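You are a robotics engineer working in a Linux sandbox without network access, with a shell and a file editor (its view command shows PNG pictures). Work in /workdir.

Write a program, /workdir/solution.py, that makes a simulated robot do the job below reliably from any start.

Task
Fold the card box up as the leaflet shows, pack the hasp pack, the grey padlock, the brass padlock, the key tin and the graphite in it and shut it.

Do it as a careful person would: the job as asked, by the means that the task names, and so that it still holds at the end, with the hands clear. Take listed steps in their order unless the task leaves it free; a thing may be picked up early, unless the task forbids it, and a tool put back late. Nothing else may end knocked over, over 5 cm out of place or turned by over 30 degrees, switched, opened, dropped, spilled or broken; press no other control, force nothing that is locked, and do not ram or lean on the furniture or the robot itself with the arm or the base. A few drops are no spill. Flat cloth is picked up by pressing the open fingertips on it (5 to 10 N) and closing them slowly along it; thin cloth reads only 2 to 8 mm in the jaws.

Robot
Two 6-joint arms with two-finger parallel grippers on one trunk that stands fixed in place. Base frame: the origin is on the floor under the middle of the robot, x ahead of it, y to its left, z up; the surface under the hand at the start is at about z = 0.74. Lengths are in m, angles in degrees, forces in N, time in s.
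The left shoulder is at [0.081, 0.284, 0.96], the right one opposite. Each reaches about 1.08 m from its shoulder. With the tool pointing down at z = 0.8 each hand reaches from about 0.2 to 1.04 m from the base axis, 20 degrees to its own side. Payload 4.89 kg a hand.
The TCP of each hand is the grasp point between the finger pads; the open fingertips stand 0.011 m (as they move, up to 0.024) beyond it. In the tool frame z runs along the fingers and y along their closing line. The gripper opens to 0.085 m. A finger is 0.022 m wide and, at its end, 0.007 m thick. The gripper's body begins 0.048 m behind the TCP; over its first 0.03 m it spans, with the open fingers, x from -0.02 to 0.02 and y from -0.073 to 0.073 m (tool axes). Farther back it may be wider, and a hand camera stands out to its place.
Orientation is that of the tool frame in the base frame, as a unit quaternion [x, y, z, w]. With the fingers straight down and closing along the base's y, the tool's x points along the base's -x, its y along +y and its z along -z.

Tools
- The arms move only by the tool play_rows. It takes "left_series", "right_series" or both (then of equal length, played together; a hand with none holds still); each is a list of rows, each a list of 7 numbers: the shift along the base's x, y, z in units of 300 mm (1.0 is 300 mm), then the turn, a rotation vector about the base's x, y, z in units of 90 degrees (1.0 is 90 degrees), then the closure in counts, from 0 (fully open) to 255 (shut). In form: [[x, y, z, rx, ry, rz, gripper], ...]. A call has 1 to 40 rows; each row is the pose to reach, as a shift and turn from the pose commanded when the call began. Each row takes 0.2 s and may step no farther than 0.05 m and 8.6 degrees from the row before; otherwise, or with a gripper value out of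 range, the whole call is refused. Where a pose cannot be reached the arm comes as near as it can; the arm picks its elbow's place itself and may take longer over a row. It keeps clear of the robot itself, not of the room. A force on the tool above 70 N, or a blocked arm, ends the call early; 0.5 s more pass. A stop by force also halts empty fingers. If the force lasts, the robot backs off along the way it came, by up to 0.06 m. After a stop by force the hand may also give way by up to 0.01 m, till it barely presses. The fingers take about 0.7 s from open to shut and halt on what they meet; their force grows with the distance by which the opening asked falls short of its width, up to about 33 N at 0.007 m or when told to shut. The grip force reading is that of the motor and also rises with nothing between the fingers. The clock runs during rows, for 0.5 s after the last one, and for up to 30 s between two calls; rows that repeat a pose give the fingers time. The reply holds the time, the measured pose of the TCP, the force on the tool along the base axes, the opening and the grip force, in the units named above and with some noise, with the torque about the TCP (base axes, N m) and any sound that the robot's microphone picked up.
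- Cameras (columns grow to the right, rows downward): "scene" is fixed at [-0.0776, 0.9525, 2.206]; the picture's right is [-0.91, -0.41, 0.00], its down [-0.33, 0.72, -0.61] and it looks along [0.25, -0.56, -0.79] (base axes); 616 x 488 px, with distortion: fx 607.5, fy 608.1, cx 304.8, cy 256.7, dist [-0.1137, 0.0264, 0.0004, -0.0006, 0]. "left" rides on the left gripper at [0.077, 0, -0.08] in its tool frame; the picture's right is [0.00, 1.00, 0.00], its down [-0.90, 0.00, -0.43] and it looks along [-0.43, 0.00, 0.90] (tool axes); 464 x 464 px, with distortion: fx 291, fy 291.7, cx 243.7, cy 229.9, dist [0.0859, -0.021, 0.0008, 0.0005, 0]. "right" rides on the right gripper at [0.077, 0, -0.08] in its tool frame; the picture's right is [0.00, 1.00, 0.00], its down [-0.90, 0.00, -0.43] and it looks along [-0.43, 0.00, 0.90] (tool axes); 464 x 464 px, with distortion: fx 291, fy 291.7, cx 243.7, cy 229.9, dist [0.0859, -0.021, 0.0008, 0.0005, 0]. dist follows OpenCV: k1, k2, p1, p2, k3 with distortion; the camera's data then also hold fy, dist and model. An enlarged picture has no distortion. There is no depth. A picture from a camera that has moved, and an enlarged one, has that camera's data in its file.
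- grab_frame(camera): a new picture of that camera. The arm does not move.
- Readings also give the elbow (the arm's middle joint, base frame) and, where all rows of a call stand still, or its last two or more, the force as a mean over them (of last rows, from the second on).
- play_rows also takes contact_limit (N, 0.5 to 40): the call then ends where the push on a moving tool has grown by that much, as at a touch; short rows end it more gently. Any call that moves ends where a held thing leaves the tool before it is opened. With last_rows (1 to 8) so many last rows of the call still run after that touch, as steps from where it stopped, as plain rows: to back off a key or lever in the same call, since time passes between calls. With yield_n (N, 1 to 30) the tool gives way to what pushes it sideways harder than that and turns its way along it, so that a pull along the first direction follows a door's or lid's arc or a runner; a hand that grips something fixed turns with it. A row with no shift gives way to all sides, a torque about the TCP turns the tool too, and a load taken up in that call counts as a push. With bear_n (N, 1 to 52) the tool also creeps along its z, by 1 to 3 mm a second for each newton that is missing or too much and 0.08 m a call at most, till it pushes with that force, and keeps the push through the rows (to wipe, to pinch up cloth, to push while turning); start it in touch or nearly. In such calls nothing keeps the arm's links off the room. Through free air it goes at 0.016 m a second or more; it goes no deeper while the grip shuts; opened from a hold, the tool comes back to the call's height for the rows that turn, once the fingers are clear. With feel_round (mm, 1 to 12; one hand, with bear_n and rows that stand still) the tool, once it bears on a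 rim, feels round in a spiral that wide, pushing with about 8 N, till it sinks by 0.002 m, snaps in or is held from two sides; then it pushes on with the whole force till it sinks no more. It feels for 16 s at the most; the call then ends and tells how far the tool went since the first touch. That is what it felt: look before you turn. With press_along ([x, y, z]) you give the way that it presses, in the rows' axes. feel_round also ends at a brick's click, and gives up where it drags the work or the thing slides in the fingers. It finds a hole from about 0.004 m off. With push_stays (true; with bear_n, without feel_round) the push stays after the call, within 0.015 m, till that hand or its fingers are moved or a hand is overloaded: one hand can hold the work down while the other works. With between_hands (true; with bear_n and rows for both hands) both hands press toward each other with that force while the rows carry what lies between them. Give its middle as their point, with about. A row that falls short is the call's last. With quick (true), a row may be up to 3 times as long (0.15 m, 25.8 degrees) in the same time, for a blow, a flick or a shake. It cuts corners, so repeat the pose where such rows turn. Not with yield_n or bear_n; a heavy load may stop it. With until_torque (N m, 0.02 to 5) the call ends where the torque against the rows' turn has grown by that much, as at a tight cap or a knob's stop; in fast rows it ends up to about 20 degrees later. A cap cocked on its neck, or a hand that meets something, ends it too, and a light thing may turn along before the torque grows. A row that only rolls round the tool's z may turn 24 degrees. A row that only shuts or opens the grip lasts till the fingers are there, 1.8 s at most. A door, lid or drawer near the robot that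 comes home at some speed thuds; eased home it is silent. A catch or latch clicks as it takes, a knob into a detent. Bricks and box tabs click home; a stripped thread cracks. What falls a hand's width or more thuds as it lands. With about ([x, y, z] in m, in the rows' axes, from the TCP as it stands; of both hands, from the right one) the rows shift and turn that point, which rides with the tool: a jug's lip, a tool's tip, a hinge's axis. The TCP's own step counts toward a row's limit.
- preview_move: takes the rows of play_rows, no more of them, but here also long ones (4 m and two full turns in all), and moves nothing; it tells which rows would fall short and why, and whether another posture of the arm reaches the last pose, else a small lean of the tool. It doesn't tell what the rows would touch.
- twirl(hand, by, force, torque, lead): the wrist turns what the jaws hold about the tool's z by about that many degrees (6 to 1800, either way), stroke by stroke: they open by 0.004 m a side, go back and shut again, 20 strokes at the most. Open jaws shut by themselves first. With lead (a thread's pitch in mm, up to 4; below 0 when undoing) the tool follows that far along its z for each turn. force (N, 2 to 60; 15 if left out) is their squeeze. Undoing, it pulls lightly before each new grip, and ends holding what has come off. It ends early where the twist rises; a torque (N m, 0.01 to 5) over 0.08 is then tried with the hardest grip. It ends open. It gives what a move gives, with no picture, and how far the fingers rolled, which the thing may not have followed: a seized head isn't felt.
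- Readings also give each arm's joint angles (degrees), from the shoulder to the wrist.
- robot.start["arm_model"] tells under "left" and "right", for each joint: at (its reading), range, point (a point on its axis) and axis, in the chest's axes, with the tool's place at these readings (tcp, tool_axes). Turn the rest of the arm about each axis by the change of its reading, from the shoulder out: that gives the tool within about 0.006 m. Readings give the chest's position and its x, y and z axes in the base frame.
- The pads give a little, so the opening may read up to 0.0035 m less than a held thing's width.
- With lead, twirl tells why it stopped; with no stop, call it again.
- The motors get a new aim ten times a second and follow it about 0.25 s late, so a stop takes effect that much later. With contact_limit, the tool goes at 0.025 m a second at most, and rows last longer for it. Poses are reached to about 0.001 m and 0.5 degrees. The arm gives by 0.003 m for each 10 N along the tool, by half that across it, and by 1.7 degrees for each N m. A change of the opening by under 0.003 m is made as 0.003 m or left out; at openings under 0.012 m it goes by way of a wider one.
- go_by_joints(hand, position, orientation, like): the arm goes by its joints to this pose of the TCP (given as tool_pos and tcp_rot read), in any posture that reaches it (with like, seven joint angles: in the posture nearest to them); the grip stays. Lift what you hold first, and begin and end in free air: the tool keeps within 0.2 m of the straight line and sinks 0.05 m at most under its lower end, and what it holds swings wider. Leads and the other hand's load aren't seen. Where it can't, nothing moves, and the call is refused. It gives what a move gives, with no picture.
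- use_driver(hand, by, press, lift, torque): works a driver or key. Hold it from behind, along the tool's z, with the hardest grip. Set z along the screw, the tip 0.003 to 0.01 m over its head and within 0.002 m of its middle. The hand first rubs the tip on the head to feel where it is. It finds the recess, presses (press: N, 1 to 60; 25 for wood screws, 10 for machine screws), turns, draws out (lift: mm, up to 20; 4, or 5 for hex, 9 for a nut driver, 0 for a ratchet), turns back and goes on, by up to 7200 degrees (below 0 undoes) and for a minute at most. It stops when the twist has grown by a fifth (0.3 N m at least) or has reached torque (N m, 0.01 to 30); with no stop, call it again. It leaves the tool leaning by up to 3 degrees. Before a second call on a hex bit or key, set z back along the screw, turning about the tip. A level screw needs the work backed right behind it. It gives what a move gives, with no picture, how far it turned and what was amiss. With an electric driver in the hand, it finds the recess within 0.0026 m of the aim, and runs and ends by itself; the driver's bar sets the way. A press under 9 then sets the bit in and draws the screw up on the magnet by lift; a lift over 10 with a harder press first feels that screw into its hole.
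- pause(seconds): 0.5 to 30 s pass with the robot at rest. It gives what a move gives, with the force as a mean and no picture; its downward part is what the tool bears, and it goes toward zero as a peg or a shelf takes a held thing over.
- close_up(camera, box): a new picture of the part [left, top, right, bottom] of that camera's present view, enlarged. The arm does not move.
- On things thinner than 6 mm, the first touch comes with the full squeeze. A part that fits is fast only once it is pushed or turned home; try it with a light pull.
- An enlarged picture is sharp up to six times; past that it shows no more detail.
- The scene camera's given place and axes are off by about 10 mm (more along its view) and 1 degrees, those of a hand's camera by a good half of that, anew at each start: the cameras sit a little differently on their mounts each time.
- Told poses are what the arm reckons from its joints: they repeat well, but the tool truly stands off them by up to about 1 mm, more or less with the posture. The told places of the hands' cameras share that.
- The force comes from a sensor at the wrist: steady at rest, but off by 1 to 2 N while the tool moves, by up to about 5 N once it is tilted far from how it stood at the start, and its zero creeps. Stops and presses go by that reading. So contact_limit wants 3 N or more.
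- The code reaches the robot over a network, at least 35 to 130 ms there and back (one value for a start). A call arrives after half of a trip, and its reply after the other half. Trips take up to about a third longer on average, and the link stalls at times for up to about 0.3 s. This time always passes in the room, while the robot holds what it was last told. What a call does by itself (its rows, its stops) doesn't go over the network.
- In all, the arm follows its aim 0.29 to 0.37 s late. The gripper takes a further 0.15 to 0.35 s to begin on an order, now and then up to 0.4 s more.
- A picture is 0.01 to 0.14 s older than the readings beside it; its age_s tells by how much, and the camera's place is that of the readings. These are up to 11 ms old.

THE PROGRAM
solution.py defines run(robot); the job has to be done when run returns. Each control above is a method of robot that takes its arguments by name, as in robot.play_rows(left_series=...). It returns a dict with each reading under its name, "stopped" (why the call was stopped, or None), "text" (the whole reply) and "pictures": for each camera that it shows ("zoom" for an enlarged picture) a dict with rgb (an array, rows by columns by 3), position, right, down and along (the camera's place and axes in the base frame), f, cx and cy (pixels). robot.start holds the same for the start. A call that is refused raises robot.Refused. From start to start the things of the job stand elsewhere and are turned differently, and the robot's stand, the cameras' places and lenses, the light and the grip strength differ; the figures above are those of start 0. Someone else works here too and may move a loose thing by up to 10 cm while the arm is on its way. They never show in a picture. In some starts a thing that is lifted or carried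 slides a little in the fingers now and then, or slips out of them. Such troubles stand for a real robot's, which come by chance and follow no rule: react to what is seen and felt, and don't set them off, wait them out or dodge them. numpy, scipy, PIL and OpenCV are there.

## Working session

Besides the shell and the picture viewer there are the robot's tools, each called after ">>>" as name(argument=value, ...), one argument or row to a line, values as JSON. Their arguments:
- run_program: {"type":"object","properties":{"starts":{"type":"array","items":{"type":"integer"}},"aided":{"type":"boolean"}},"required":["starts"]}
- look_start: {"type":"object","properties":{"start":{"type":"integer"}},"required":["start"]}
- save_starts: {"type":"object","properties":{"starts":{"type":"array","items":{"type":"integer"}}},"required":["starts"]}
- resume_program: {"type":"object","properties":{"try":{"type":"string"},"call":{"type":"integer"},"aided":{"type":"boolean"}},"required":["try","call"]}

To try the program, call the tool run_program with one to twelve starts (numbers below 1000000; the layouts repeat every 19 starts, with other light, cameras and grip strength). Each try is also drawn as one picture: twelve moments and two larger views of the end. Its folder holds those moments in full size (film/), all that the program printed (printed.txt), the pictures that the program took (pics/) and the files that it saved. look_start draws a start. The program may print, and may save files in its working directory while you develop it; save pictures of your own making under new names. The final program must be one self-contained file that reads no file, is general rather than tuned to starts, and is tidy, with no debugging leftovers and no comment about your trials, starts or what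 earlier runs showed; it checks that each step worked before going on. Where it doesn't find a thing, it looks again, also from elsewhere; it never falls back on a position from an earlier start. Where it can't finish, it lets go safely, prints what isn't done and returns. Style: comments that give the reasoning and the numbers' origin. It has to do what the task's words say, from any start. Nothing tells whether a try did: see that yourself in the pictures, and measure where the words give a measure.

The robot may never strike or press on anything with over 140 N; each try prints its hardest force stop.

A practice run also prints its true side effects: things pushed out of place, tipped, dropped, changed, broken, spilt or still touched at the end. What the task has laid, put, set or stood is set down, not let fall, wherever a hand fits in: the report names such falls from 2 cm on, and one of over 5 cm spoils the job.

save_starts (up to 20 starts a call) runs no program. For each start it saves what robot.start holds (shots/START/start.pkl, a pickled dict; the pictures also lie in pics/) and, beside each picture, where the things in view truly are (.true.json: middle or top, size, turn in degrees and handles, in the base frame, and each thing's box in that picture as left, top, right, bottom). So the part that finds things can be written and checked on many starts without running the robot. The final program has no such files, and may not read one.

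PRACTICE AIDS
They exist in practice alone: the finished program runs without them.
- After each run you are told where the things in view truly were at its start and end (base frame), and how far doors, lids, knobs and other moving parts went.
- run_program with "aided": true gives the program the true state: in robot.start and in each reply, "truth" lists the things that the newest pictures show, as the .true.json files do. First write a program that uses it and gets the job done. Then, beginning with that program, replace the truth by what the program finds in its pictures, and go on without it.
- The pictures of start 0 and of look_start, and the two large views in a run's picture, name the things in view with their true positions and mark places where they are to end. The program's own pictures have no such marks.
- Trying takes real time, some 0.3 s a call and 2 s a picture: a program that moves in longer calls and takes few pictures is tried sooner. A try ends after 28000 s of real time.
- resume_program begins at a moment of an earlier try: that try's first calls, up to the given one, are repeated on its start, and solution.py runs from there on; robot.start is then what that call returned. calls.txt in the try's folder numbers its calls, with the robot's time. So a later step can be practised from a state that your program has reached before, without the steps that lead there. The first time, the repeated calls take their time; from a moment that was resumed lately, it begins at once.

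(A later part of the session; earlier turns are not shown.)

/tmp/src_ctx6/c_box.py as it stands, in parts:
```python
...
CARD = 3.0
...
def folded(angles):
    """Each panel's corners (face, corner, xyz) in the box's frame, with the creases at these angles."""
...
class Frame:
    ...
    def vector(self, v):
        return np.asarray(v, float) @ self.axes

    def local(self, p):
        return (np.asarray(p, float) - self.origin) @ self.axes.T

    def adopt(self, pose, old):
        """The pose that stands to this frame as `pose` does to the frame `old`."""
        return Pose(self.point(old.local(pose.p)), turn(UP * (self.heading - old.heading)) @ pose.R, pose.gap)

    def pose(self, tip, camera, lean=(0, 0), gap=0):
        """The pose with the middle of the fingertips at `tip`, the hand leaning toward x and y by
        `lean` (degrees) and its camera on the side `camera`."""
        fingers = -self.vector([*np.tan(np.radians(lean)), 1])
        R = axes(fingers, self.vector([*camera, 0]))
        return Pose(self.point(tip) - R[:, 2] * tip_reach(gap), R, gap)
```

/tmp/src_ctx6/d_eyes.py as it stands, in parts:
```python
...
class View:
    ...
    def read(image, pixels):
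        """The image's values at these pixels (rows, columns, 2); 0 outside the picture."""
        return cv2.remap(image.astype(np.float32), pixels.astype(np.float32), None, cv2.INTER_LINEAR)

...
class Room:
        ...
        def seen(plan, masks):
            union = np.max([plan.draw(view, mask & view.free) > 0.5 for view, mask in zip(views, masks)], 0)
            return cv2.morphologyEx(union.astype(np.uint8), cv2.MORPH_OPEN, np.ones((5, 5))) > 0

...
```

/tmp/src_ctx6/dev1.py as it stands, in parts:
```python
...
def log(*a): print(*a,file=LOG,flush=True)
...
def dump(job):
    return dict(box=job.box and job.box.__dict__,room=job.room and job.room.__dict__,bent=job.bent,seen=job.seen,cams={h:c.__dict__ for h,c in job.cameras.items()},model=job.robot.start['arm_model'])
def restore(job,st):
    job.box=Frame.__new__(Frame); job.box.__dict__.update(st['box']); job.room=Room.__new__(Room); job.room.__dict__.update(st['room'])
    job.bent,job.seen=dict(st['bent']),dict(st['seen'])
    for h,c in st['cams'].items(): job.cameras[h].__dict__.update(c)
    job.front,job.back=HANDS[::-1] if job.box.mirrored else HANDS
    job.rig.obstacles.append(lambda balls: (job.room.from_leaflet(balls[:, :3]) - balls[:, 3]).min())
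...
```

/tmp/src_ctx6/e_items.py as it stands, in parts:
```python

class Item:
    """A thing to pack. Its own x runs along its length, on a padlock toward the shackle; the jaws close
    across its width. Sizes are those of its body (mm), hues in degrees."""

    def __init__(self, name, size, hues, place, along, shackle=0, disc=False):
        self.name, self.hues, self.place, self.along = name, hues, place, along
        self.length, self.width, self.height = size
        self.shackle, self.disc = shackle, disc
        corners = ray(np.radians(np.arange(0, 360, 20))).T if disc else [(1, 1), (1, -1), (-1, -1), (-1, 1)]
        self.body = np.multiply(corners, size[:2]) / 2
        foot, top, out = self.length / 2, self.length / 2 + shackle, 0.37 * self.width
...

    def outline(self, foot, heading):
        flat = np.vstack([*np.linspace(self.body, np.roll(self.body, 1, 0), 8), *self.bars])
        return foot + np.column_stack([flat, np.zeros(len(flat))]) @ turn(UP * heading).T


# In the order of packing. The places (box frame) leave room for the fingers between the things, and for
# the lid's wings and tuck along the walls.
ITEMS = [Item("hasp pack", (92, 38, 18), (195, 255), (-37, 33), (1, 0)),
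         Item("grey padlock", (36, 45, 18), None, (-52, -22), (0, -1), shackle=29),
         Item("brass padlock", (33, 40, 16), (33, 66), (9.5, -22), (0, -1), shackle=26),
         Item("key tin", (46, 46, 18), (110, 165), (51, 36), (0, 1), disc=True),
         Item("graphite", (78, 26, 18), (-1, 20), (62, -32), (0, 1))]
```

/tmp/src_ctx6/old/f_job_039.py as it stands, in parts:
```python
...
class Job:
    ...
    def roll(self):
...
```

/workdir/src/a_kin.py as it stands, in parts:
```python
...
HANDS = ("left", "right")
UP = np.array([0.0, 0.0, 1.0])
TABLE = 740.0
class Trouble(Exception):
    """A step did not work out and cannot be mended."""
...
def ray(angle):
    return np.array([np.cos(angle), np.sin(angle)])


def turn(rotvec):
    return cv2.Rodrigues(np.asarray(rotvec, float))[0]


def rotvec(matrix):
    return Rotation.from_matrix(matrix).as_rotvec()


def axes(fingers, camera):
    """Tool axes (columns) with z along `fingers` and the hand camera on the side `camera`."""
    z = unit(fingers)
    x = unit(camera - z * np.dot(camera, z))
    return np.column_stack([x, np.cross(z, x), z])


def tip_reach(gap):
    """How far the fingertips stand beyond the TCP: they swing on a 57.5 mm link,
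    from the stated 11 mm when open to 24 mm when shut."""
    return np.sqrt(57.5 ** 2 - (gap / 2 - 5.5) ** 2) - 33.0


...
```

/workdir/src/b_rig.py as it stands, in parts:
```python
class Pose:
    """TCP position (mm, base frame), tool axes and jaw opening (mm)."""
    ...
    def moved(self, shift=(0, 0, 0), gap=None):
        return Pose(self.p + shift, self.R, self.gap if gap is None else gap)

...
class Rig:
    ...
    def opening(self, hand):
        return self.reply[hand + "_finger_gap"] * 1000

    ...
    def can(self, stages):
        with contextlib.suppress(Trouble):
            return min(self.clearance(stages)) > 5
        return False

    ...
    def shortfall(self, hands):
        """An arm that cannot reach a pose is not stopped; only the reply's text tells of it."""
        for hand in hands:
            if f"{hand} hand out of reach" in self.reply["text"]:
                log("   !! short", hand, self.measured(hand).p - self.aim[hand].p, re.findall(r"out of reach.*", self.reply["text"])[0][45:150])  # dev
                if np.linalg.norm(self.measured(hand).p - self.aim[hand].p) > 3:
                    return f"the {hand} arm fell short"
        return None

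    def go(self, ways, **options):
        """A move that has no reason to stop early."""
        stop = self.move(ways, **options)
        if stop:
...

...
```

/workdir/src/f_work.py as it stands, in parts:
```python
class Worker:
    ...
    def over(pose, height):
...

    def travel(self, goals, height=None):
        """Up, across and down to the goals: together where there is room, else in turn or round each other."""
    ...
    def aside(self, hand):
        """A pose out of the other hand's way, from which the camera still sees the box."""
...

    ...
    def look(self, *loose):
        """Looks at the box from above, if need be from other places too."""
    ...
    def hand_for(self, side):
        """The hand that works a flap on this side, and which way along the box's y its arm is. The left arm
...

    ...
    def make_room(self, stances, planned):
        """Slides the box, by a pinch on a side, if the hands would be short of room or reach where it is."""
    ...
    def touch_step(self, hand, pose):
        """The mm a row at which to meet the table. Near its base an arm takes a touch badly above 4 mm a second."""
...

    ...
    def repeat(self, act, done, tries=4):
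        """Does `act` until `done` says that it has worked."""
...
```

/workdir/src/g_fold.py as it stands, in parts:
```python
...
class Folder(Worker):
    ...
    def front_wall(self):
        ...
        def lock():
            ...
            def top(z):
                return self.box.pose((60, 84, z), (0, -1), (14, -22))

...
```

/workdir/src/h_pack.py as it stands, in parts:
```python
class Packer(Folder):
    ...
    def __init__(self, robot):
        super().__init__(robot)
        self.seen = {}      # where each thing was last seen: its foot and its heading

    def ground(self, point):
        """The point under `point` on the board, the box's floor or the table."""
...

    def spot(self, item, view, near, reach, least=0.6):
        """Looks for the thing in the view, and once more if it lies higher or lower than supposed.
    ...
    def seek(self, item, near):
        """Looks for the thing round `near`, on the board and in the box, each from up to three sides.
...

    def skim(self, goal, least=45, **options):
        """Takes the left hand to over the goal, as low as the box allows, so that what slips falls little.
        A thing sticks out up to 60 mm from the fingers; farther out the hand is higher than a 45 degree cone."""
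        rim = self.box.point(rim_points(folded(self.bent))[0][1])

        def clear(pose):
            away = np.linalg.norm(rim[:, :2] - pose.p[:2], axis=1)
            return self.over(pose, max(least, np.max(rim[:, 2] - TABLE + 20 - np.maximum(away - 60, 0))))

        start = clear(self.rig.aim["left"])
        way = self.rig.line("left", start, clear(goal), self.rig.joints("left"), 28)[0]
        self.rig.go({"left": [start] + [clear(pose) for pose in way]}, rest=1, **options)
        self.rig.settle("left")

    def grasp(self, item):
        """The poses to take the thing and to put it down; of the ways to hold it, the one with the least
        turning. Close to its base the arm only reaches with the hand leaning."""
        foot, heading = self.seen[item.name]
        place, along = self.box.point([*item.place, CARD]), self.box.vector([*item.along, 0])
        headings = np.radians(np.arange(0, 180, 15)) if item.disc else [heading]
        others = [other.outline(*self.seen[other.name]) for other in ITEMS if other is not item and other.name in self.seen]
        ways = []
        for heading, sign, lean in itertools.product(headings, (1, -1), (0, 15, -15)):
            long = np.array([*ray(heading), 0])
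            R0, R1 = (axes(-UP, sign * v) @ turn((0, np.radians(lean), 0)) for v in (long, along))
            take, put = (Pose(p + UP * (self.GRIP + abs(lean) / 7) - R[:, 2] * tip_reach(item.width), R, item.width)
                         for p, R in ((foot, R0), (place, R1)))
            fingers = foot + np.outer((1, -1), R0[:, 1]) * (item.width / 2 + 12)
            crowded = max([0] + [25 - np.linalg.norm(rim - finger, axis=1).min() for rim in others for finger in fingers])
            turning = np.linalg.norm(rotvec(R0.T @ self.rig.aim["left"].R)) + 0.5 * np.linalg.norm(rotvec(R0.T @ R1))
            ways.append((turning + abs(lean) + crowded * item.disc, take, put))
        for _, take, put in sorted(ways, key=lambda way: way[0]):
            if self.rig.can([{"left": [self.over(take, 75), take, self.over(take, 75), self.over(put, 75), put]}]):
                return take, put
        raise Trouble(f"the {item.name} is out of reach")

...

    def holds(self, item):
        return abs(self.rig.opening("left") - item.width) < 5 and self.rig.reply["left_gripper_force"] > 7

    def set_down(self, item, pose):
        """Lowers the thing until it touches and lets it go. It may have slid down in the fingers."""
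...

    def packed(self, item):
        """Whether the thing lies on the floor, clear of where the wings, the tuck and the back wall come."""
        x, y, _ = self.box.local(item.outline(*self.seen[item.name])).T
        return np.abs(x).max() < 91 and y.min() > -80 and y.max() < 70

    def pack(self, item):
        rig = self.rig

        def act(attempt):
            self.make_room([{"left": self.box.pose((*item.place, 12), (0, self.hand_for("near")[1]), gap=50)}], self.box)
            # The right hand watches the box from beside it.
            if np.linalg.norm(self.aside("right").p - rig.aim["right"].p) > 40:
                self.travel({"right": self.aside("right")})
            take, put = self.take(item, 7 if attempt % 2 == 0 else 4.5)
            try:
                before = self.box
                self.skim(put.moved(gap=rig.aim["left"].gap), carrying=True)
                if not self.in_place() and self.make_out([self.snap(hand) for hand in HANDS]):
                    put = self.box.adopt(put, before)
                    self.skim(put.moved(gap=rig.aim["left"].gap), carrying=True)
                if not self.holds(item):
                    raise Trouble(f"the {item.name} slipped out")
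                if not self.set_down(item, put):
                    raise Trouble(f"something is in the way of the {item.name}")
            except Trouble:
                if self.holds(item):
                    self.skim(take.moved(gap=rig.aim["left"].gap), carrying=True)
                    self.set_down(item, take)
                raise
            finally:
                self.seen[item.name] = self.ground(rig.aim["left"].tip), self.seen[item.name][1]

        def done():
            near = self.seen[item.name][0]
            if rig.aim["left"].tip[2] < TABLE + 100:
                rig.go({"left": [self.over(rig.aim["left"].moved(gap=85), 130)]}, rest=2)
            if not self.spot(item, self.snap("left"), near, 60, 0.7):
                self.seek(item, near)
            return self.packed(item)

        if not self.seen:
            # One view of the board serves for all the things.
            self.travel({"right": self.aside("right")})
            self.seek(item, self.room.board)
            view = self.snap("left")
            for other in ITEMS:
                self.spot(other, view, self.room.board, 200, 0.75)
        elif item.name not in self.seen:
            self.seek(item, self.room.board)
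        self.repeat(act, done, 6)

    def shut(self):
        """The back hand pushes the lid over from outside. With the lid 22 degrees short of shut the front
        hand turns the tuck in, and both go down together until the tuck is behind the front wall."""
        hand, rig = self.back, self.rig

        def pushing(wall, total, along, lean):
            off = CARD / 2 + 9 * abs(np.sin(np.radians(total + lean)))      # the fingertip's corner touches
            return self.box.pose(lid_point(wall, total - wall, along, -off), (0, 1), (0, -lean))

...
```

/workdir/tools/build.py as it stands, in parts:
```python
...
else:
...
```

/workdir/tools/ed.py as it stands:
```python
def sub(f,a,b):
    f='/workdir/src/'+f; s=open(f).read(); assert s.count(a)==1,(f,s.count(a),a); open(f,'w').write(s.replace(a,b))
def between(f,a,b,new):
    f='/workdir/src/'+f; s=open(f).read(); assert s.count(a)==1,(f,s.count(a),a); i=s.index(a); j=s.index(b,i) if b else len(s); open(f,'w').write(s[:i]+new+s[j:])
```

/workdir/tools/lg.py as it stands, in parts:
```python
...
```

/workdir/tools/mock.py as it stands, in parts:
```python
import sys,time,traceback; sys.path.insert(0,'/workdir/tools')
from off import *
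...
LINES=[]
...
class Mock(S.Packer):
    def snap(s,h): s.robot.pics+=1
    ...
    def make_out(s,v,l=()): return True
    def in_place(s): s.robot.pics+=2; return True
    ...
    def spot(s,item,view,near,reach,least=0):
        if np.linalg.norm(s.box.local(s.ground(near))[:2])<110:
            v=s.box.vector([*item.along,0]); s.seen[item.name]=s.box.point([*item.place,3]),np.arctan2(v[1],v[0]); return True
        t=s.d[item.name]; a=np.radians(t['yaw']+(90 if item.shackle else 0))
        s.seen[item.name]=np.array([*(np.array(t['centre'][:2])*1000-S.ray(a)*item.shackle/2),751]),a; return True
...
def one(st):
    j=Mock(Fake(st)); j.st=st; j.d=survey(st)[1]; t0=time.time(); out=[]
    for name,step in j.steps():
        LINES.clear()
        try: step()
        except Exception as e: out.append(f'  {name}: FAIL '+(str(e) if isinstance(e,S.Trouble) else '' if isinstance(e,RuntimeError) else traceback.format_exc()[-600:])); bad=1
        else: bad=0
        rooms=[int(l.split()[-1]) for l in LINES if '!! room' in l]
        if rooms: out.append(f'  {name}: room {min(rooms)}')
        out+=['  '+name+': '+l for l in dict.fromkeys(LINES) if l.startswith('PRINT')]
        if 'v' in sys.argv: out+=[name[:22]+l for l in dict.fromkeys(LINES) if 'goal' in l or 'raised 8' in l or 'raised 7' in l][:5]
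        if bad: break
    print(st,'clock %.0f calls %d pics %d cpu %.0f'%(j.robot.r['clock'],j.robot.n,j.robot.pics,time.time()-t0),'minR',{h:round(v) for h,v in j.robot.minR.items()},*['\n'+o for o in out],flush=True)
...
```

```bash
cd /workdir && d=$(ls -d runs/051*); cut -c1-150 $d/log.txt | grep -v STOP | head -40
```

```text
== 9 pack the hasp pack #252 529s real 1
hasp pack touch 12.2 [-1.1  0.3  1.2] [ 0.7 -1.   1.5] drag [ 1.9 11.8  0. ]
grey padlock touch 17.4 [-1.4  1.6  6. ] [2.4 4.1 6.4] drag [-10.   -6.7   0. ]
brass padlock touch 15.6 [-0.6 -0.1  5.1] [ 1.5 -1.8  4.3] drag [-11.3   3.9   0. ]
key tin touch 17.4 [-1.3  0.8  5.8] [-2.5  4.6  8.6] drag [ 8.3 -8.6  0. ]
graphite touch 17.4 [-2.1  0.8  5.6] [-2.3 -1.5  6.3] drag [10.5  5.9  0. ]
    hasp pack [35.  9.  0.] 0.0
    grey padlock [ 0. -1.  0.] 0.0
    brass padlock [-1.  0.  0.] 0.0
    key tin [0. 0. 0.] 0.0
    graphite [0. 0. 0.] 0.0
hasp pack touch 17.4 [-1.   0.1  5.8] [1.6 2.8 3. ] drag [-7.8 -9.1 -0. ]
grey padlock touch 17.6 [-1.   0.4  5.4] [-4.1 -1.6  5.9] drag [ 9.9  6.8 -0. ]
brass padlock touch 15.6 [-1.6  1.4  5.9] [-4.7  2.   6.8] drag [11.4 -3.9 -0. ]
key tin touch 17.5 [-0.7  0.2  5.8] [ 1.  -2.4  5.6] drag [-8.3  8.6 -0. ]
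graphite touch 17.5 [-1.2  0.6  6. ] [1.8 3.6 4.9] drag [-10.5  -5.9  -0. ]
    hasp pack [0. 0. 0.] 0.0
    grey padlock [0. 0. 0.] 0.0
    brass padlock [1. 0. 0.] 0.0
    key tin [-1.  1.  0.] 0.0
    graphite [0. 0. 0.] 0.0
FAILED Traceback (most recent call last):
  File "solution.py", line 1732, in run
    HOOK(job,k)
    ~~~~^^^^^^^
  File "solution.py", line 1770, in HOOK
    raise Trouble('end')
<run_path>.Trouble: end
```

```bash
cd /workdir
python3 - <<'EOF'
import sys; sys.path.insert(0,'/workdir/tools')
from ed import *
between('e_items.py','    def outline(self, foot, heading):','# In the order of packing','''    def outline(self, foot, heading):
        return laid(np.vstack([*np.linspace(self.body, np.roll(self.body, 1, 0), 8), *self.bars]), foot, heading)

    def fingers(self, foot, heading, shift, spare):
        """Where the fingers stand that take it `shift` along from its middle, with `spare` room beside each."""
        return laid([(shift + x, side * (self.width / 2 + spare + y))
                     for x in (-11, -4, 4, 11) for y in (0, 6, 13) for side in (1, -1)], foot, heading)


''')
sub('e_items.py','''

class Item:''','''

def laid(flat, foot, heading):
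    """Points of a flat shape, turned to the heading and put at `foot`."""
    return foot + np.column_stack([flat, np.zeros(len(flat))]) @ turn(UP * heading).T


class Item:''')
sub('h_pack.py','''        self.seen = {}      # where each thing was last seen: its foot and its heading
''','''        self.seen = {}      # where each thing that is still to pack was last seen: its foot and its heading
        self.inside = []    # the outlines of the packed things, in the box's frame
''')
between('h_pack.py','    def grasp(self, item):','    def holds(self, item):','''    def apart(self, item, seen):
        """Gives a measure of how far points stay from the card and from all things but this one."""
        shapes = [other.outline(*seen[other.name]) for other in ITEMS if other is not item and other.name in seen]
        shapes += [self.box.point(shape) for shape in self.inside + [np.vstack(panel) for panel in folded(self.bent).values()][1:]]
        hulls = [ConvexHull(shape[:, :2]).equations for shape in shapes]
        return lambda points: min((points[:, :2] @ hull[:, :2].T + hull[:, 2]).max(1).min() for hull in hulls)

    def within(self, outline):
        """Whether it lies on the box's floor, clear of where the wings, the tuck and the back wall come."""
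        x, y, _ = self.box.local(outline).T
        return np.abs(x).max() < 91 and y.min() > -80 and y.max() < 70

    def place_for(self, item):
        """The thing's own place in the box or, if another has come to lie there, the nearest free one."""
        apart, heading = self.apart(item, self.seen), np.arctan2(*self.box.vector([*item.along, 0])[1::-1])
        for x, y, turned in sorted(itertools.product(range(-120, 121, 4), range(-100, 101, 4), (0, 30)), key=np.linalg.norm):
            place = self.box.point((item.place[0] + x, item.place[1] + y, CARD)), heading + turned * np.pi / 60
            outline = item.outline(*place)
            if self.within(outline) and apart(outline) > 2 and apart(item.fingers(*place, 0, 3)) > 0:
                return place
        raise Trouble(f"there is no room for the {item.name}")

    def grips(self, item, seen):
        """The (heading, shift, spare) of each way to get the fingers down beside the thing."""
        (foot, heading), apart = seen[item.name], self.apart(item, seen)
        headings = np.radians(np.arange(0, 180, 15)) if item.disc else [heading]
        shifts = [shift for shift in range(-27, 28, 9) if abs(shift) <= max(item.length / 2 - 18, 0)]
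        return [grip for grip in itertools.product(headings, shifts, (7, 4.5)) if apart(item.fingers(foot, *grip)) > 2]

    def grasp(self, item):
        """The poses to take the thing, with open jaws, and to put it down. Of the ways to hold it the roomiest
        with the least turning is chosen. Close to its base the arm only reaches with the hand leaning."""
        (foot, heading), (place, along) = self.seen[item.name], self.place_for(item)
        ways = []
        for (heading, shift, spare), sign, lean in itertools.product(self.grips(item, self.seen) or [(heading, 0, 7)],
                                                                     (1, -1), (0, 15, -15)):
            poses = []
            for point, angle, gap in ((foot, heading, item.width + 2 * spare), (place, along, item.width)):
                R = axes(-UP, sign * np.array([*ray(angle), 0])) @ turn((0, np.radians(lean), 0))
                tip = point + (*shift * ray(angle), self.GRIP + abs(lean) / 7)
                poses.append(Pose(tip - R[:, 2] * tip_reach(item.width), R, gap))
            turning = [np.linalg.norm(rotvec(poses[0].R.T @ pose.R)) for pose in (self.rig.aim["left"], poses[1])]
            ways.append((turning[0] + turning[1] / 2 + abs(lean) + abs(shift) / 4 - spare, *poses))
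        for _, take, put in sorted(ways, key=lambda way: way[0]):
            if self.rig.can([{"left": [self.over(take, 75), take, self.over(take, 75), self.over(put, 75), put]}]):
                return take, put
        raise Trouble(f"the {item.name} is out of reach")

    def nudge(self, item):
        """Makes room for the fingers by the shortest push, on the thing or on a neighbour, that does it."""
        movers = [other for other in ITEMS if other.name in self.seen]
        for far, mover, degrees in itertools.product(range(10, 71, 6), movers, range(0, 360, 30)):
            (foot, heading), apart = self.seen[mover.name], self.apart(mover, self.seen)
            way, outline = np.array([*ray(heading + np.radians(degrees)), 0]), mover.outline(foot, heading)
            start = foot + way * (((outline - foot) @ way).min() - self.STEP[0] - 4)
            finger = laid(list(itertools.product((-13, 0, 13), (-11, 0, 11))), start, heading + np.radians(degrees))
            # Only a push square to a side goes straight. It goes 6 mm farther than needed.
            path = [foot + way * along for along in range(0, far + 7, 2)]
            if (degrees % 90 and not mover.disc or apart(finger) < 2 or self.ground(path[-1] + way * 15)[2] != foot[2]
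                    or min(apart(outline + point - foot) for point in path) < min(apart(outline) - 0.5, 2)
                    or not self.grips(item, {**self.seen, mover.name: (foot + way * far, heading)})):
                continue
            for R in sorted((axes(-UP, np.cross(way, UP * sign)) for sign in (1, -1)),
                            key=lambda R: -np.trace(R.T @ self.rig.aim["left"].R)):
                down = Pose(start + UP * (self.GRIP + tip_reach(0)), R, 0)
                if self.rig.can([{"left": [self.over(down, 75), down, down.moved(way * far)]}]):
                    log("   nudge", mover.name, far, degrees)  # dev
                    self.skim(down, 75)
                    self.rig.go({"left": [down]}, step=3, contact_limit=8)
                    self.rig.go({"left": [down.moved(way * (far + 10))]}, step=4, contact_limit=12)
                    self.rig.go({"left": [down.moved(way * far), self.over(down.moved(way * far), 75)]}, step=15)
                    self.seen[mover.name] = path[-1], heading
                    return
        raise Trouble(f"there is no room for the fingers beside the {item.name}")

    def take(self, item):
        """Picks the thing up. Gives the poses of `grasp`."""
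        rig = self.rig
        for _ in range(7):
            # It may be moved while the hand is on its way, so it is looked at again from just above.
            foot = self.seen[item.name][0]
            self.skim(self.grasp(item)[0].moved(gap=85), 75)
            if not self.spot(item, self.snap("left"), foot, 110):
                self.seek(item, foot)
            elif np.linalg.norm(self.seen[item.name][0] - foot) < 12:
                if self.grips(item, self.seen):
                    break
                self.nudge(item)
                self.take_stock(item, self.seen[item.name][0])
        else:
            raise Trouble(f"the {item.name} does not stay in its place")
        take, put = self.grasp(item)
        rig.go({"left": [self.over(take, 75)]}, rest=2)
        rig.go({"left": [take.moved(UP * (item.height + 2))]}, step=20)
        rig.go({"left": [take]}, step=self.touch_step("left", take), contact_limit=8)
        # 4 mm short of the width give 12 to 20 N, which holds a padlock and spares a carton.
        for squeeze in (4, 7):
            rig.go({"left": [take.moved(gap=item.width - squeeze)]}, rest=3)
            log("   grip", item.name, rig.opening("left"), rig.reply["left_gripper_force"])  # dev
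            if self.holds(item):
                return take, put
        raise Trouble(f"the {item.name} was not gripped")

''')
sub('h_pack.py','''    def skim(self, goal''','''    def take_stock(self, item, near):
        """Looks for the thing, and in the same view for those that are to be packed after it."""
        self.seek(item, near)
        view = self.snap("left")
        for other in ITEMS[ITEMS.index(item) + 1:]:
            self.spot(other, view, self.room.board, 200, 0.75)

    def skim(self, goal''')
between('h_pack.py','    def packed(self, item):','    def shut(self):','''    def pack(self, item):
        rig = self.rig

        def act(attempt):
            self.make_room([{"left": self.box.pose((*item.place, 12), (0, self.hand_for("near")[1]), gap=50)}], self.box)
            # The right hand watches the box from beside it.
            if np.linalg.norm(self.aside("right").p - rig.aim["right"].p) > 40:
                self.travel({"right": self.aside("right")})
            if attempt or item.name not in self.seen:
                self.take_stock(item, self.seen[item.name][0] if item.name in self.seen else self.room.board)
            take, put = self.take(item)
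            try:
                before = self.box
                self.skim(put.moved(gap=rig.aim["left"].gap), carrying=True)
                if not self.in_place() and self.make_out([self.snap(hand) for hand in HANDS]):
                    put = self.box.adopt(put, before)
                    self.skim(put.moved(gap=rig.aim["left"].gap), carrying=True)
                if not self.holds(item):
                    raise Trouble(f"the {item.name} slipped out")
                if not self.set_down(item, put):
                    raise Trouble(f"something is in the way of the {item.name}")
                put_down.append(attempt)
            except Trouble:
                if self.holds(item):
                    self.skim(take.moved(gap=rig.aim["left"].gap), carrying=True)
                    self.set_down(item, take)
                raise
            finally:
                self.seen[item.name] = self.ground(rig.aim["left"].tip), self.seen[item.name][1]

        def packed():
            return item.name in self.seen and self.within(item.outline(*self.seen[item.name]))

        def done():
            near = self.seen[item.name][0] if item.name in self.seen else self.room.board
            if rig.aim["left"].tip[2] < TABLE + 100:
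                rig.go({"left": [self.over(rig.aim["left"].moved(gap=85), 130)]}, rest=2)
            if not self.spot(item, self.snap("left"), near, 60, 0.7):
                self.seek(item, near)
            # A thing that has dropped into the box, or lies well off its place, is taken up once more.
            off = np.linalg.norm(self.seen[item.name][0] - self.place_for(item)[0])
            return packed() and put_down and (off < 8 or len(put_down) > 1)

        put_down = []
        try:
            self.repeat(act, done, 6)
        except Trouble:
            if not packed():
                raise
        self.inside.append(self.box.local(item.outline(*self.seen.pop(item.name))))

''')
sub('dev1.py',"seen=job.seen,","seen=job.seen,inside=job.inside,")
sub('dev1.py',"job.bent,job.seen=dict(st['bent']),dict(st['seen'])","job.bent,job.seen,job.inside=dict(st['bent']),dict(st['seen']),list(st.get('inside',[]))")
s=open('/workdir/tools/mock.py').read()
s=s.replace("        if np.linalg.norm(s.box.local(s.ground(near))[:2])<110:\n            v=s.box.vector([*item.along,0]); s.seen[item.name]=s.box.point([*item.place,3]),np.arctan2(v[1],v[0]); return True","        if np.linalg.norm(s.box.local(s.ground(near))[:2])<110:\n            s.seen[item.name]=s.place_for(item); LINES.append('place %s'%(s.box.local(s.seen[item.name][0])[:2]-item.place).round()); return True")
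s=s.replace("if 'goal' in l or","if 'goal' in l or 'place [' in l or")
open('/workdir/tools/mock.py','w').write(s)
EOF
OMP_NUM_THREADS=1 python3 tools/mock.py v 14 16 | cut -c1-170
```

```text
14 clock 669 calls 265 pics 92 cpu 10 minR {'left': 523, 'right': 349} 
fold the sides up   goal None lack 1 0 46 -> 13 
fold the front ears in   goal None lack 1 0 46 -> 13 
fold the front ears in   goal (array([ 490., -340.]), -82, 'far', array([  65.5, -129.1])) lack 1 59 46 -> 23 
fold the back ears in   goal (array([ 450., -320.]), -90, 'far', array([-40.,  20.])) lack 16 15 23 -> 16 
fold the back wall up   [337s #136] raised 88 FL [0. 0. 0.] FR [ 0.  0. 45.]  
fold the wings in   goal (array([ 430., -320.]), -90, 'far', array([-20.,   0.])) lack 14 13 16 -> 22 
raise the lid   [472s #184] raised 88 FL [0. 0. 0.] FR [ 0.  0. 45.]  
pack the hasp packplace [0. 0.] 
pack the grey padlockplace [ 0. -0.] 
pack the brass padlockplace [0. 0.] 
pack the key tinplace [0. 0.] 
pack the graphiteplace [0. 0.]
16 clock 688 calls 278 pics 100 cpu 10 minR {'left': 563, 'right': 333} 
fold the sides up   goal (array([ 470., -180.]), 90, 'far', array([81.4, 51.7])) lack 24 0 54 -> 12 
lock the front wall   goal (array([ 470., -220.]), 90, 'far', array([  0., -40.])) lack 13 0 12 -> 18 
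fold the back ears in   goal (array([ 470., -160.]), 90, 'far', array([ 0., 60.])) lack 0 59 18 -> 9 
fold the wings in   goal (array([ 440., -160.]), 90, 'far', array([-30.,   0.])) lack 19 18 9 -> 18 
fold the wings in   goal (array([ 500., -160.]), 90, 'far', array([60.,  0.])) lack 0 24 18 -> 0 
pack the hasp packplace [0. 0.] 
pack the grey padlockplace [ 0. -0.] 
pack the brass padlockplace [0. 0.] 
pack the key tinplace [0. 0.] 
pack the graphiteplace [0. 0.]
```

```bash
cd /workdir && python3 tools/build.py resume=047_start16:9
```

```text
resume 047_start16 call 251
1816 lines
```

>>> resume_program(
  try="047_start16",
  call=251,
  aided=true,
)

```text
start 16: the program ran to its end; ended at 756 s after 121 calls; force stops 0; side effects: none; picture: runs/052_start16/film.png
truly, at the start (base frame, m): card box middle [0.388, -0.232, 0.741], turned 175.0 degrees; hasp pack middle [0.597, 0.198, 0.76], turned -81.0 degrees; card box inside top [0.388, -0.234, 0.743], turned 175.0 degrees; grey padlock middle [0.525, 0.108, 0.76], turned -81.0 degrees; brass padlock middle [0.509, 0.194, 0.759], turned -81.0 degrees; key tin middle [0.646, 0.102, 0.76], turned -81.0 degrees; graphite middle [0.667, 0.202, 0.76], turned -81.0 degrees; box leaflet middle [0.742, -0.242, 0.873], turned -94.0 degrees; card box left side middle [0.514, -0.243, 0.741], turned to 0.0 degrees (shut 90.0, open 0.0); card box left back ear middle [0.504, -0.356, 0.741], turned to 0.0 degrees (shut 90.0, open 0.0); card box left front ear middle [0.524, -0.129, 0.741], turned to -0.0 degrees (shut 90.0, open 0.0); shed set board middle [0.591, 0.159, 0.745], turned -81.0 degrees; card box left lid wing middle [0.484, -0.467, 0.741], turned to 0.0 degrees (shut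 90.0, open 0.0); card box back wall middle [0.378, -0.346, 0.741], turned to -0.0 degrees (shut 90.0, open 0.0); card box front wall middle [0.398, -0.119, 0.741], turned to -0.0 degrees (shut 90.0, open 0.0); card box wall top middle [0.401, -0.091, 0.741], turned to -0.0 degrees (shut 90.0, open 0.0)
truly, at the end (base frame, m): card box inside top [0.512, -0.16, 0.743], turned 168.0 degrees; card box wall top middle [0.531, -0.075, 0.79], turned to 91.5 degrees (shut 90.0, open 0.0); card box lid middle [0.511, -0.164, 0.787], turned to 92.3 degrees (shut 90.0, open 0.0); card box back wall middle [0.493, -0.246, 0.766], turned to 90.0 degrees (shut 90.0, open 0.0); box leaflet middle [0.742, -0.242, 0.873], turned -94.0 degrees; card box front wall middle [0.531, -0.071, 0.766], turned to 89.4 degrees (shut 90.0, open 0.0); card box inner wall middle [0.53, -0.078, 0.766], turned to 87.7 degrees (shut 90.0, open 0.0); card box lid flap middle [0.529, -0.082, 0.764], turned to 87.9 degrees (shut 90.0, open 0.0); card box left lid wing middle [0.605, -0.181, 0.768], turned to 95.5 degrees (shut 90.0, open 0.0); card box left side middle [0.612, -0.18, 0.766], turned to 89.4 degrees (shut 90.0, open 0.0); card box right lid wing middle [0.418, -0.141, 0.768], turned to 93.4 degrees (shut 90.0, open 0.0); card box right side middle [0.413, -0.137, 0.766], turned to 89.4 degrees (shut 90.0, open 0.0); shed set board middle [0.591, 0.159, 0.745], turned -81.0 degrees
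truly, parts that move: card box left side turns from 90 (shut) to 0 (open) degrees: 0 at the start, 0 to 89.4 on the way, 89.4 at the end; card box left back ear turns from 90 (shut) to 0 (open) degrees: 0 at the start, 0 to 90 on the way, 89.6 at the end; card box left front ear turns from 90 (shut) to 0 (open) degrees: -0 at the start, -0 to 89.6 on the way, 89.6 at the end; card box left lid wing turns from 90 (shut) to 0 (open) degrees: 0 at the start, 0 to 95.5 on the way, 95.5 at the end; card box back wall turns from 90 (shut) to 0 (open) degrees: -0 at the start, -0 to 90.5 on the way, 90 at the end; card box front wall turns from 90 (shut) to 0 (open) degrees: -0 at the start, -0 to 89.4 on the way, 89.4 at the end; card box wall top turns from 90 (shut) to 0 (open) degrees: -0 at the start, -0 to 91.5 on the way, 91.5 at the end; card box lid flap turns from 90 (shut) to 0 (open) degrees: 64.2 at the start, 64.2 to 97.9 on the way, 87.9 at the end
```

```bash
cd /workdir && python3 tools/lg.py 052_start16 9 14 90 q | grep -v "grip \|\] T1\|STOP.*touch" | cut -c1-130
```

```text
== 9 pack the hasp pack #252 529s real 1
   #255 spot hasp pack (array([ 12.3, 367.9,  11. ]), 1.33) err -1.2 1.0 0 tilt 0
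   #256 spot grey padlock (array([-55.6, 257.7,  11. ]), 0.97) err -1.9 -0.1 -3 tilt 0
   #256 spot brass padlock (array([-86.9, 339. ,  11. ]), 0.73) err -1.5 -0.4 1 tilt 0
   #256 spot key tin (array([ 80.5, 281. ,  11. ]), 1.01) err 1.8 0.5 0 tilt 0
   #256 spot graphite (array([ 79.4, 383.9,  11. ]), 1.18) err 0.7 -0.3 -1 tilt 0
   #258 spot hasp pack (array([ 41.1, 377. ,  11. ]), 1.18) err 2.8 0.4 2 tilt 0
   #260 spot hasp pack (array([ 38.7, 378.5,  11. ]), 1.3) err 0.5 -1.3 0 tilt 0
   nudge hasp pack 16 180
   #266 spot hasp pack (array([ 32.1, 398.3,  11. ]), 1.36) err 1.0 0.2 -1 tilt 0
   #267 spot grey padlock (array([-56.6, 257.5,  11. ]), 0.51) err -2.9 0.0 -4 tilt 0
   #267 spot brass padlock (array([ 36.6, 559.9,  11. ]), 0.36) err 192.4 162.2 135 tilt 0
   #267 spot key tin (array([ 79.5, 280.8,  11. ]), 1.03) err 1.6 -0.5 0 tilt 0
   #267 spot graphite (array([ 80.8, 382.2,  11. ]), 1.21) err 2.8 0.4 -1 tilt 0
   #269 spot hasp pack (array([ 32.1, 393.2,  11. ]), 1.25) err 5.8 -1.7 1 tilt 0
   set down 0.5 [ 0.6 -0.1  1.8]
   #282 spot hasp pack (array([-40.9,  34.8,   3. ]), 1.29) err 1.8 -0.6 0 tilt 0
== 10 pack the grey padlock #282 582s real 57
   #284 spot grey padlock (array([-56.6, 257.5,  11. ]), 0.87) err -2.9 0.0 -2 tilt 0
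   STOP stopped in row 13 (left hand): the force on the tool changed by as much as was asked; the commanded pose now lies on the r
   set down 0.7 [ 0.1  0.8 -1.9] stopped in row 13 (left hand): the force on the tool changed by as much as was a
   #297 spot grey padlock (array([-52.6, -21.8,   3. ]), 0.85) err -2.6 -1.4 0 tilt 0
== 11 pack the brass padlock #297 607s real 86
   #299 spot brass padlock (array([-86.9, 339. ,  11. ]), 0.74) err -1.5 -0.4 1 tilt 0
   #301 spot brass padlock (array([-86.9, 339. ,  11. ]), 0.75) err -1.5 -0.4 1 tilt 0
   #303 spot brass padlock (array([-51. , -24.9,   3. ]), 0.37) err -97.1 -353.4 -108 tilt 0
   #305 spot brass padlock (array([-87.9, 338.8,  11. ]), 1.07) err -2.5 -0.3 0 tilt 0
   #306 spot key tin (array([ 78.5, 280.6,  11. ]), 0.95) err 1.5 -1.5 0 tilt 0
   #306 spot graphite (array([ 79.6, 383. ,  11. ]), 1.17) err 1.6 -0.5 -1 tilt 0
   #308 spot brass padlock (array([-88.1, 339.8,  11. ]), 1.0) err -2.3 0.7 2 tilt 0
   set down 0.5 [-1.1  0.1  2.4]
   #322 spot brass padlock (array([ 10.5, -21.8,   3. ]), 0.95) err -2.6 0.4 -1 tilt 0
== 12 pack the key tin #322 652s real 137
   #324 spot key tin (array([ 79.9, 283.9,  11. ]), 0.91) err -1.2 1.0 0 tilt 0
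   set down -0.3 [0.  0.4 1.1]
   #337 spot key tin (array([52.2, 35.2,  3. ]), 0.81) err 0.4 -0.3 0 tilt 0
== 13 pack the graphite #337 678s real 166
   #339 spot graphite (array([ 79.6, 388.1,  11. ]), 1.21) err -3.1 1.3 0 tilt 0
   set down 0.2 [-0.4  0.5  3.6]
   #353 spot graphite (array([ 61.8, -31. ,   3. ]), 1.25) err -1.5 1.0 0 tilt 0
== 14 shut the lid #353 708s real 204
   [730s #360] tuck 104 FL [-2.3  3.2 -0.8] FR [-2.8 -4.8  6.3]
   likeness 0.96 92.0
   lid 92.0
   [756s #372] true at [-0.6 -1.1] -0.1 wt=92 lbe=90 lfe=90 lid=92 bw=90 fw=89 iw=88 tuck=88 llw=96 ls=89
DONE 755.7 281
```

```bash
cd /workdir && grep -A8 "== 11" runs/052_start16/log.txt | cut -c1-200; grep -n "Starting" runs/052_start16/log.txt
```

```text
== 11 pack the brass padlock #297 607s real 86
   #299 spot brass padlock (array([-86.9, 339. ,  11. ]), 0.74) err -1.5 -0.4 1 tilt 0
   #301 spot brass padlock (array([-86.9, 339. ,  11. ]), 0.75) err -1.5 -0.4 1 tilt 0
   #303 spot brass padlock (array([-51. , -24.9,   3. ]), 0.37) err -97.1 -353.4 -108 tilt 0
   #305 spot brass padlock (array([-87.9, 338.8,  11. ]), 1.07) err -2.5 -0.3 0 tilt 0
   #306 spot key tin (array([ 78.5, 280.6,  11. ]), 0.95) err 1.5 -1.5 0 tilt 0
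   #306 spot graphite (array([ 79.6, 383. ,  11. ]), 1.17) err 1.6 -0.5 -1 tilt 0
   #308 spot brass padlock (array([-88.1, 339.8,  11. ]), 1.0) err -2.3 0.7 2 tilt 0
   grip brass padlock 40.0 17.6
```

```bash
cd /workdir && cat > src/hook_fw.py <<'EOF'
def HOOK(job,k):
    job.bent.update({'front wall':20,'wall top':10,'inner wall':90}); job.look('front wall','inner wall')
EOF
python3 tools/build.py resume=047_start6:3 hook=src/hook_fw.py last=4 show
```

```text
resume 047_start6 call 90
1818 lines
```

>>> resume_program(
  try="047_start6",
  call=127,
  aided=true,
)

```text
start 6: the program ran to its end; ended at 344 s after 57 calls; force stops 0; side effects: none; picture: runs/053_start6/film.png
truly, at the start (base frame, m): card box middle [0.466, -0.265, 0.741], turned 141.0 degrees; hasp pack middle [0.434, 0.123, 0.76], turned 29.0 degrees; card box inside top [0.464, -0.266, 0.743], turned 141.0 degrees; grey padlock middle [0.544, 0.086, 0.76], turned 29.0 degrees; brass padlock middle [0.468, 0.041, 0.759], turned 29.0 degrees; key tin middle [0.508, 0.202, 0.76], turned 29.0 degrees; graphite middle [0.407, 0.188, 0.76], turned 29.0 degrees; shed set board middle [0.473, 0.131, 0.745], turned 29.0 degrees; card box left side middle [0.564, -0.344, 0.741], turned to 0.0 degrees (shut 90.0, open 0.0); card box left front ear middle [0.636, -0.254, 0.741], turned to -0.0 degrees (shut 90.0, open 0.0); card box left back ear middle [0.493, -0.432, 0.741], turned to 0.0 degrees (shut 90.0, open 0.0); box leaflet middle [0.801, -0.149, 0.873], turned -94.0 degrees; card box front wall middle [0.537, -0.176, 0.741], turned to -0.0 degrees (shut 90.0, open 0.0); card box wall top middle [0.554, -0.154, 0.741], turned to -0.0 degrees (shut 90.0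, open 0.0); card box inner wall middle [0.572, -0.133, 0.741], turned to -0.0 degrees (shut 90.0, open 0.0); card box back wall middle [0.394, -0.353, 0.741], turned to -0.0 degrees (shut 90.0, open 0.0)
truly, at the end (base frame, m): card box middle [0.511, -0.259, 0.742], turned -178.0 degrees; hasp pack middle [0.434, 0.123, 0.76], turned 29.0 degrees; card box inside top [0.511, -0.261, 0.743], turned -178.0 degrees; grey padlock middle [0.544, 0.086, 0.76], turned 29.0 degrees; brass padlock middle [0.468, 0.041, 0.759], turned 29.0 degrees; graphite middle [0.407, 0.188, 0.76], turned 29.0 degrees; card box wall top middle [0.508, -0.173, 0.79], turned to 93.4 degrees (shut 90.0, open 0.0); card box front wall middle [0.508, -0.17, 0.766], turned to 89.4 degrees (shut 90.0, open 0.0); card box inner wall middle [0.509, -0.177, 0.766], turned to 85.8 degrees (shut 90.0, open 0.0); card box left lid wing middle [0.634, -0.481, 0.742], turned to 0.0 degrees (shut 90.0, open 0.0); card box lid middle [0.518, -0.481, 0.741], turned to 0.1 degrees (shut 90.0, open 0.0); card box left back ear middle [0.622, -0.369, 0.766], turned to -13.2 degrees (shut 90.0, open 0.0); card box left side middle [0.613, -0.256, 0.766], turned to 89.8 degrees (shut 90.0, open 0.0); card box lid flap middle [0.521, -0.585, 0.742], turned to 0.0 degrees (shut 90.0, open 0.0); card box back wall middle [0.514, -0.373, 0.742], turned to -0.1 degrees (shut 90.0, open 0.0); card box right side middle [0.409, -0.262, 0.766], turned to 89.8 degrees (shut 90.0, open 0.0)
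truly, parts that move: card box left side turns from 90 (shut) to 0 (open) degrees: 0 at the start, 0 to 92 on the way, 89.8 at the end; card box left front ear turns from 90 (shut) to 0 (open) degrees: -0 at the start, -0 to 91.6 on the way, 89.6 at the end; card box left back ear turns from 90 (shut) to 0 (open) degrees: 0 at the start, -13.2 to 0 on the way, -13.2 at the end; card box front wall turns from 90 (shut) to 0 (open) degrees: -0 at the start, -0 to 90.6 on the way, 89.4 at the end; card box wall top turns from 90 (shut) to 0 (open) degrees: -0 at the start, -1.1 to 95 on the way, 93.4 at the end; card box inner wall turns from 90 (shut) to 0 (open) degrees: -0 at the start, -0 to 155 on the way, 85.8 at the end; card box back wall turns from 90 (shut) to 0 (open) degrees: -0 at the start, -0.3 to -0 on the way, -0.1 at the end; card box right front ear turns from 90 (shut) to 0 (open) degrees: 81.9 at the start, 81.9 to 91.6 on the way, 89.6 at the end
```

```bash
cd /workdir && python3 tools/lg.py 053_start6 3 4 50 q | cut -c1-140
```

```text
== 3 lock the front wall #91 242s real 1
   [244s #94] true at [0.4 0. ] -0.1 iw=93 lfe=82 fw=26 rfe=82 ls=87 lbe=-13
   push 26.7 44.7 slid 1.1 [-3.1 26.7 17.2]
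   [265s #106] pried FL [ 0.7  3.3 -0.8] FR [-3.7 -5.8 45.3] fw=87 rfe=89 lfe=89 rbe=-12 ls=84
   [281s #110] peak FL [0.1 2.8 0.8] FR [-3.5 -5.2 45.1] fw=89 rs=82
   [290s #116] true at [3.3 0.3] -0.9 lfe=81 fw=51 rfe=82
   [293s #119] true at [-0.   0.7] -0.3
   [314s #129] rolled FL [-6.  -4.8 36.5] FR [-2.3 -6.7 44.1] rfe=90 wt=20 iw=116 fw=90 rs=84
   !! room 3
   !! room 3
   [328s #137] press 40 clicks 0 [60.7 82.5 54.1] FL [ 0.5 -0.5  0.1] FR [-6. -4. 38.] wt=70 lfe=90 iw=104 ls=88 rs=88
   HEARD click, click
   [333s #141] press 46 clicks 2 [61.1 81.7 51.8] FL [ 0.6  0.1 -0.2] FR [-6.6 -5.9 44.6] wt=92 iw=88
   [344s #147] true at [-2.   0.5] 0.3 iw=86
DONE 343.8 153
```

```bash
cd /workdir
python3 - <<'EOF'
import sys; sys.path.insert(0,'/workdir/tools')
from ed import *
sub('g_fold.py','self.box.pose((60, 84, z)','self.box.pose((63, 84, z)')
EOF
cat > tools/sumry.py <<'EOF'
"""sumry.py RUNPREFIX : one short report per start"""
import sys,glob,re
for d in sorted(glob.glob(f'/workdir/runs/{sys.argv[1]}_*'),key=lambda d:int(d.split('start')[1])):
    L=open(d+'/log.txt').read().splitlines(); step=''; ev=[]
    for l in L:
        if l.startswith('=='): step=l.split()[1]
        elif l.startswith('Starting'): ev.append(f'{step}:RETRY({l[25:75]})')
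        elif 'goal (' in l: ev.append(f'{step}:slide')
        elif 'nudge' in l: ev.append(f'{step}:nudge')
        elif '!! short' in l: ev.append(f'{step}:short')
        elif m:=re.search(r'press (\d+) clicks [1-9]',l): ev.append(f'{step}:click{m[1]}')
        elif m:=re.search(r'rolled FL \[(.*?)\] FR \[(.*?)\]',l): ev.append(f'{step}:rolled')
        elif 'pried' in l: ev.append(f'{step}:pry')
        elif m:=re.search(r'tuck (1\d\d) FL',l): ev.append(f'{step}:t{m[1]}')
        elif l.startswith('   lid'): ev.append(l.strip())
        elif 'STOP' in l and not re.search('left the tool|as much as was asked',l): ev.append(f'{step}:STOP({l[8:90]})')
        elif 'grip ' in l: ev.append(f'{step}:g')
    s=' '.join(ev)
    for usual in ('1:pry','1:pry','3:pry','3:rolled','5:pry','7:pry','7:pry','9:g','10:g','11:g','12:g','13:g','14:t104'): s=s.replace(usual+' ','',1)
    print(d.split('/')[-1],L[-1][:90] if L[-1].startswith('DONE') else 'FAILED@'+step+' '+[l for l in L if l.strip() and not l.startswith('   ')][-1][:100],'|',s[:int(sys.argv[2]) if len(sys.argv)>2 else 420])
EOF
python3 tools/build.py
```

```text
1816 lines
```

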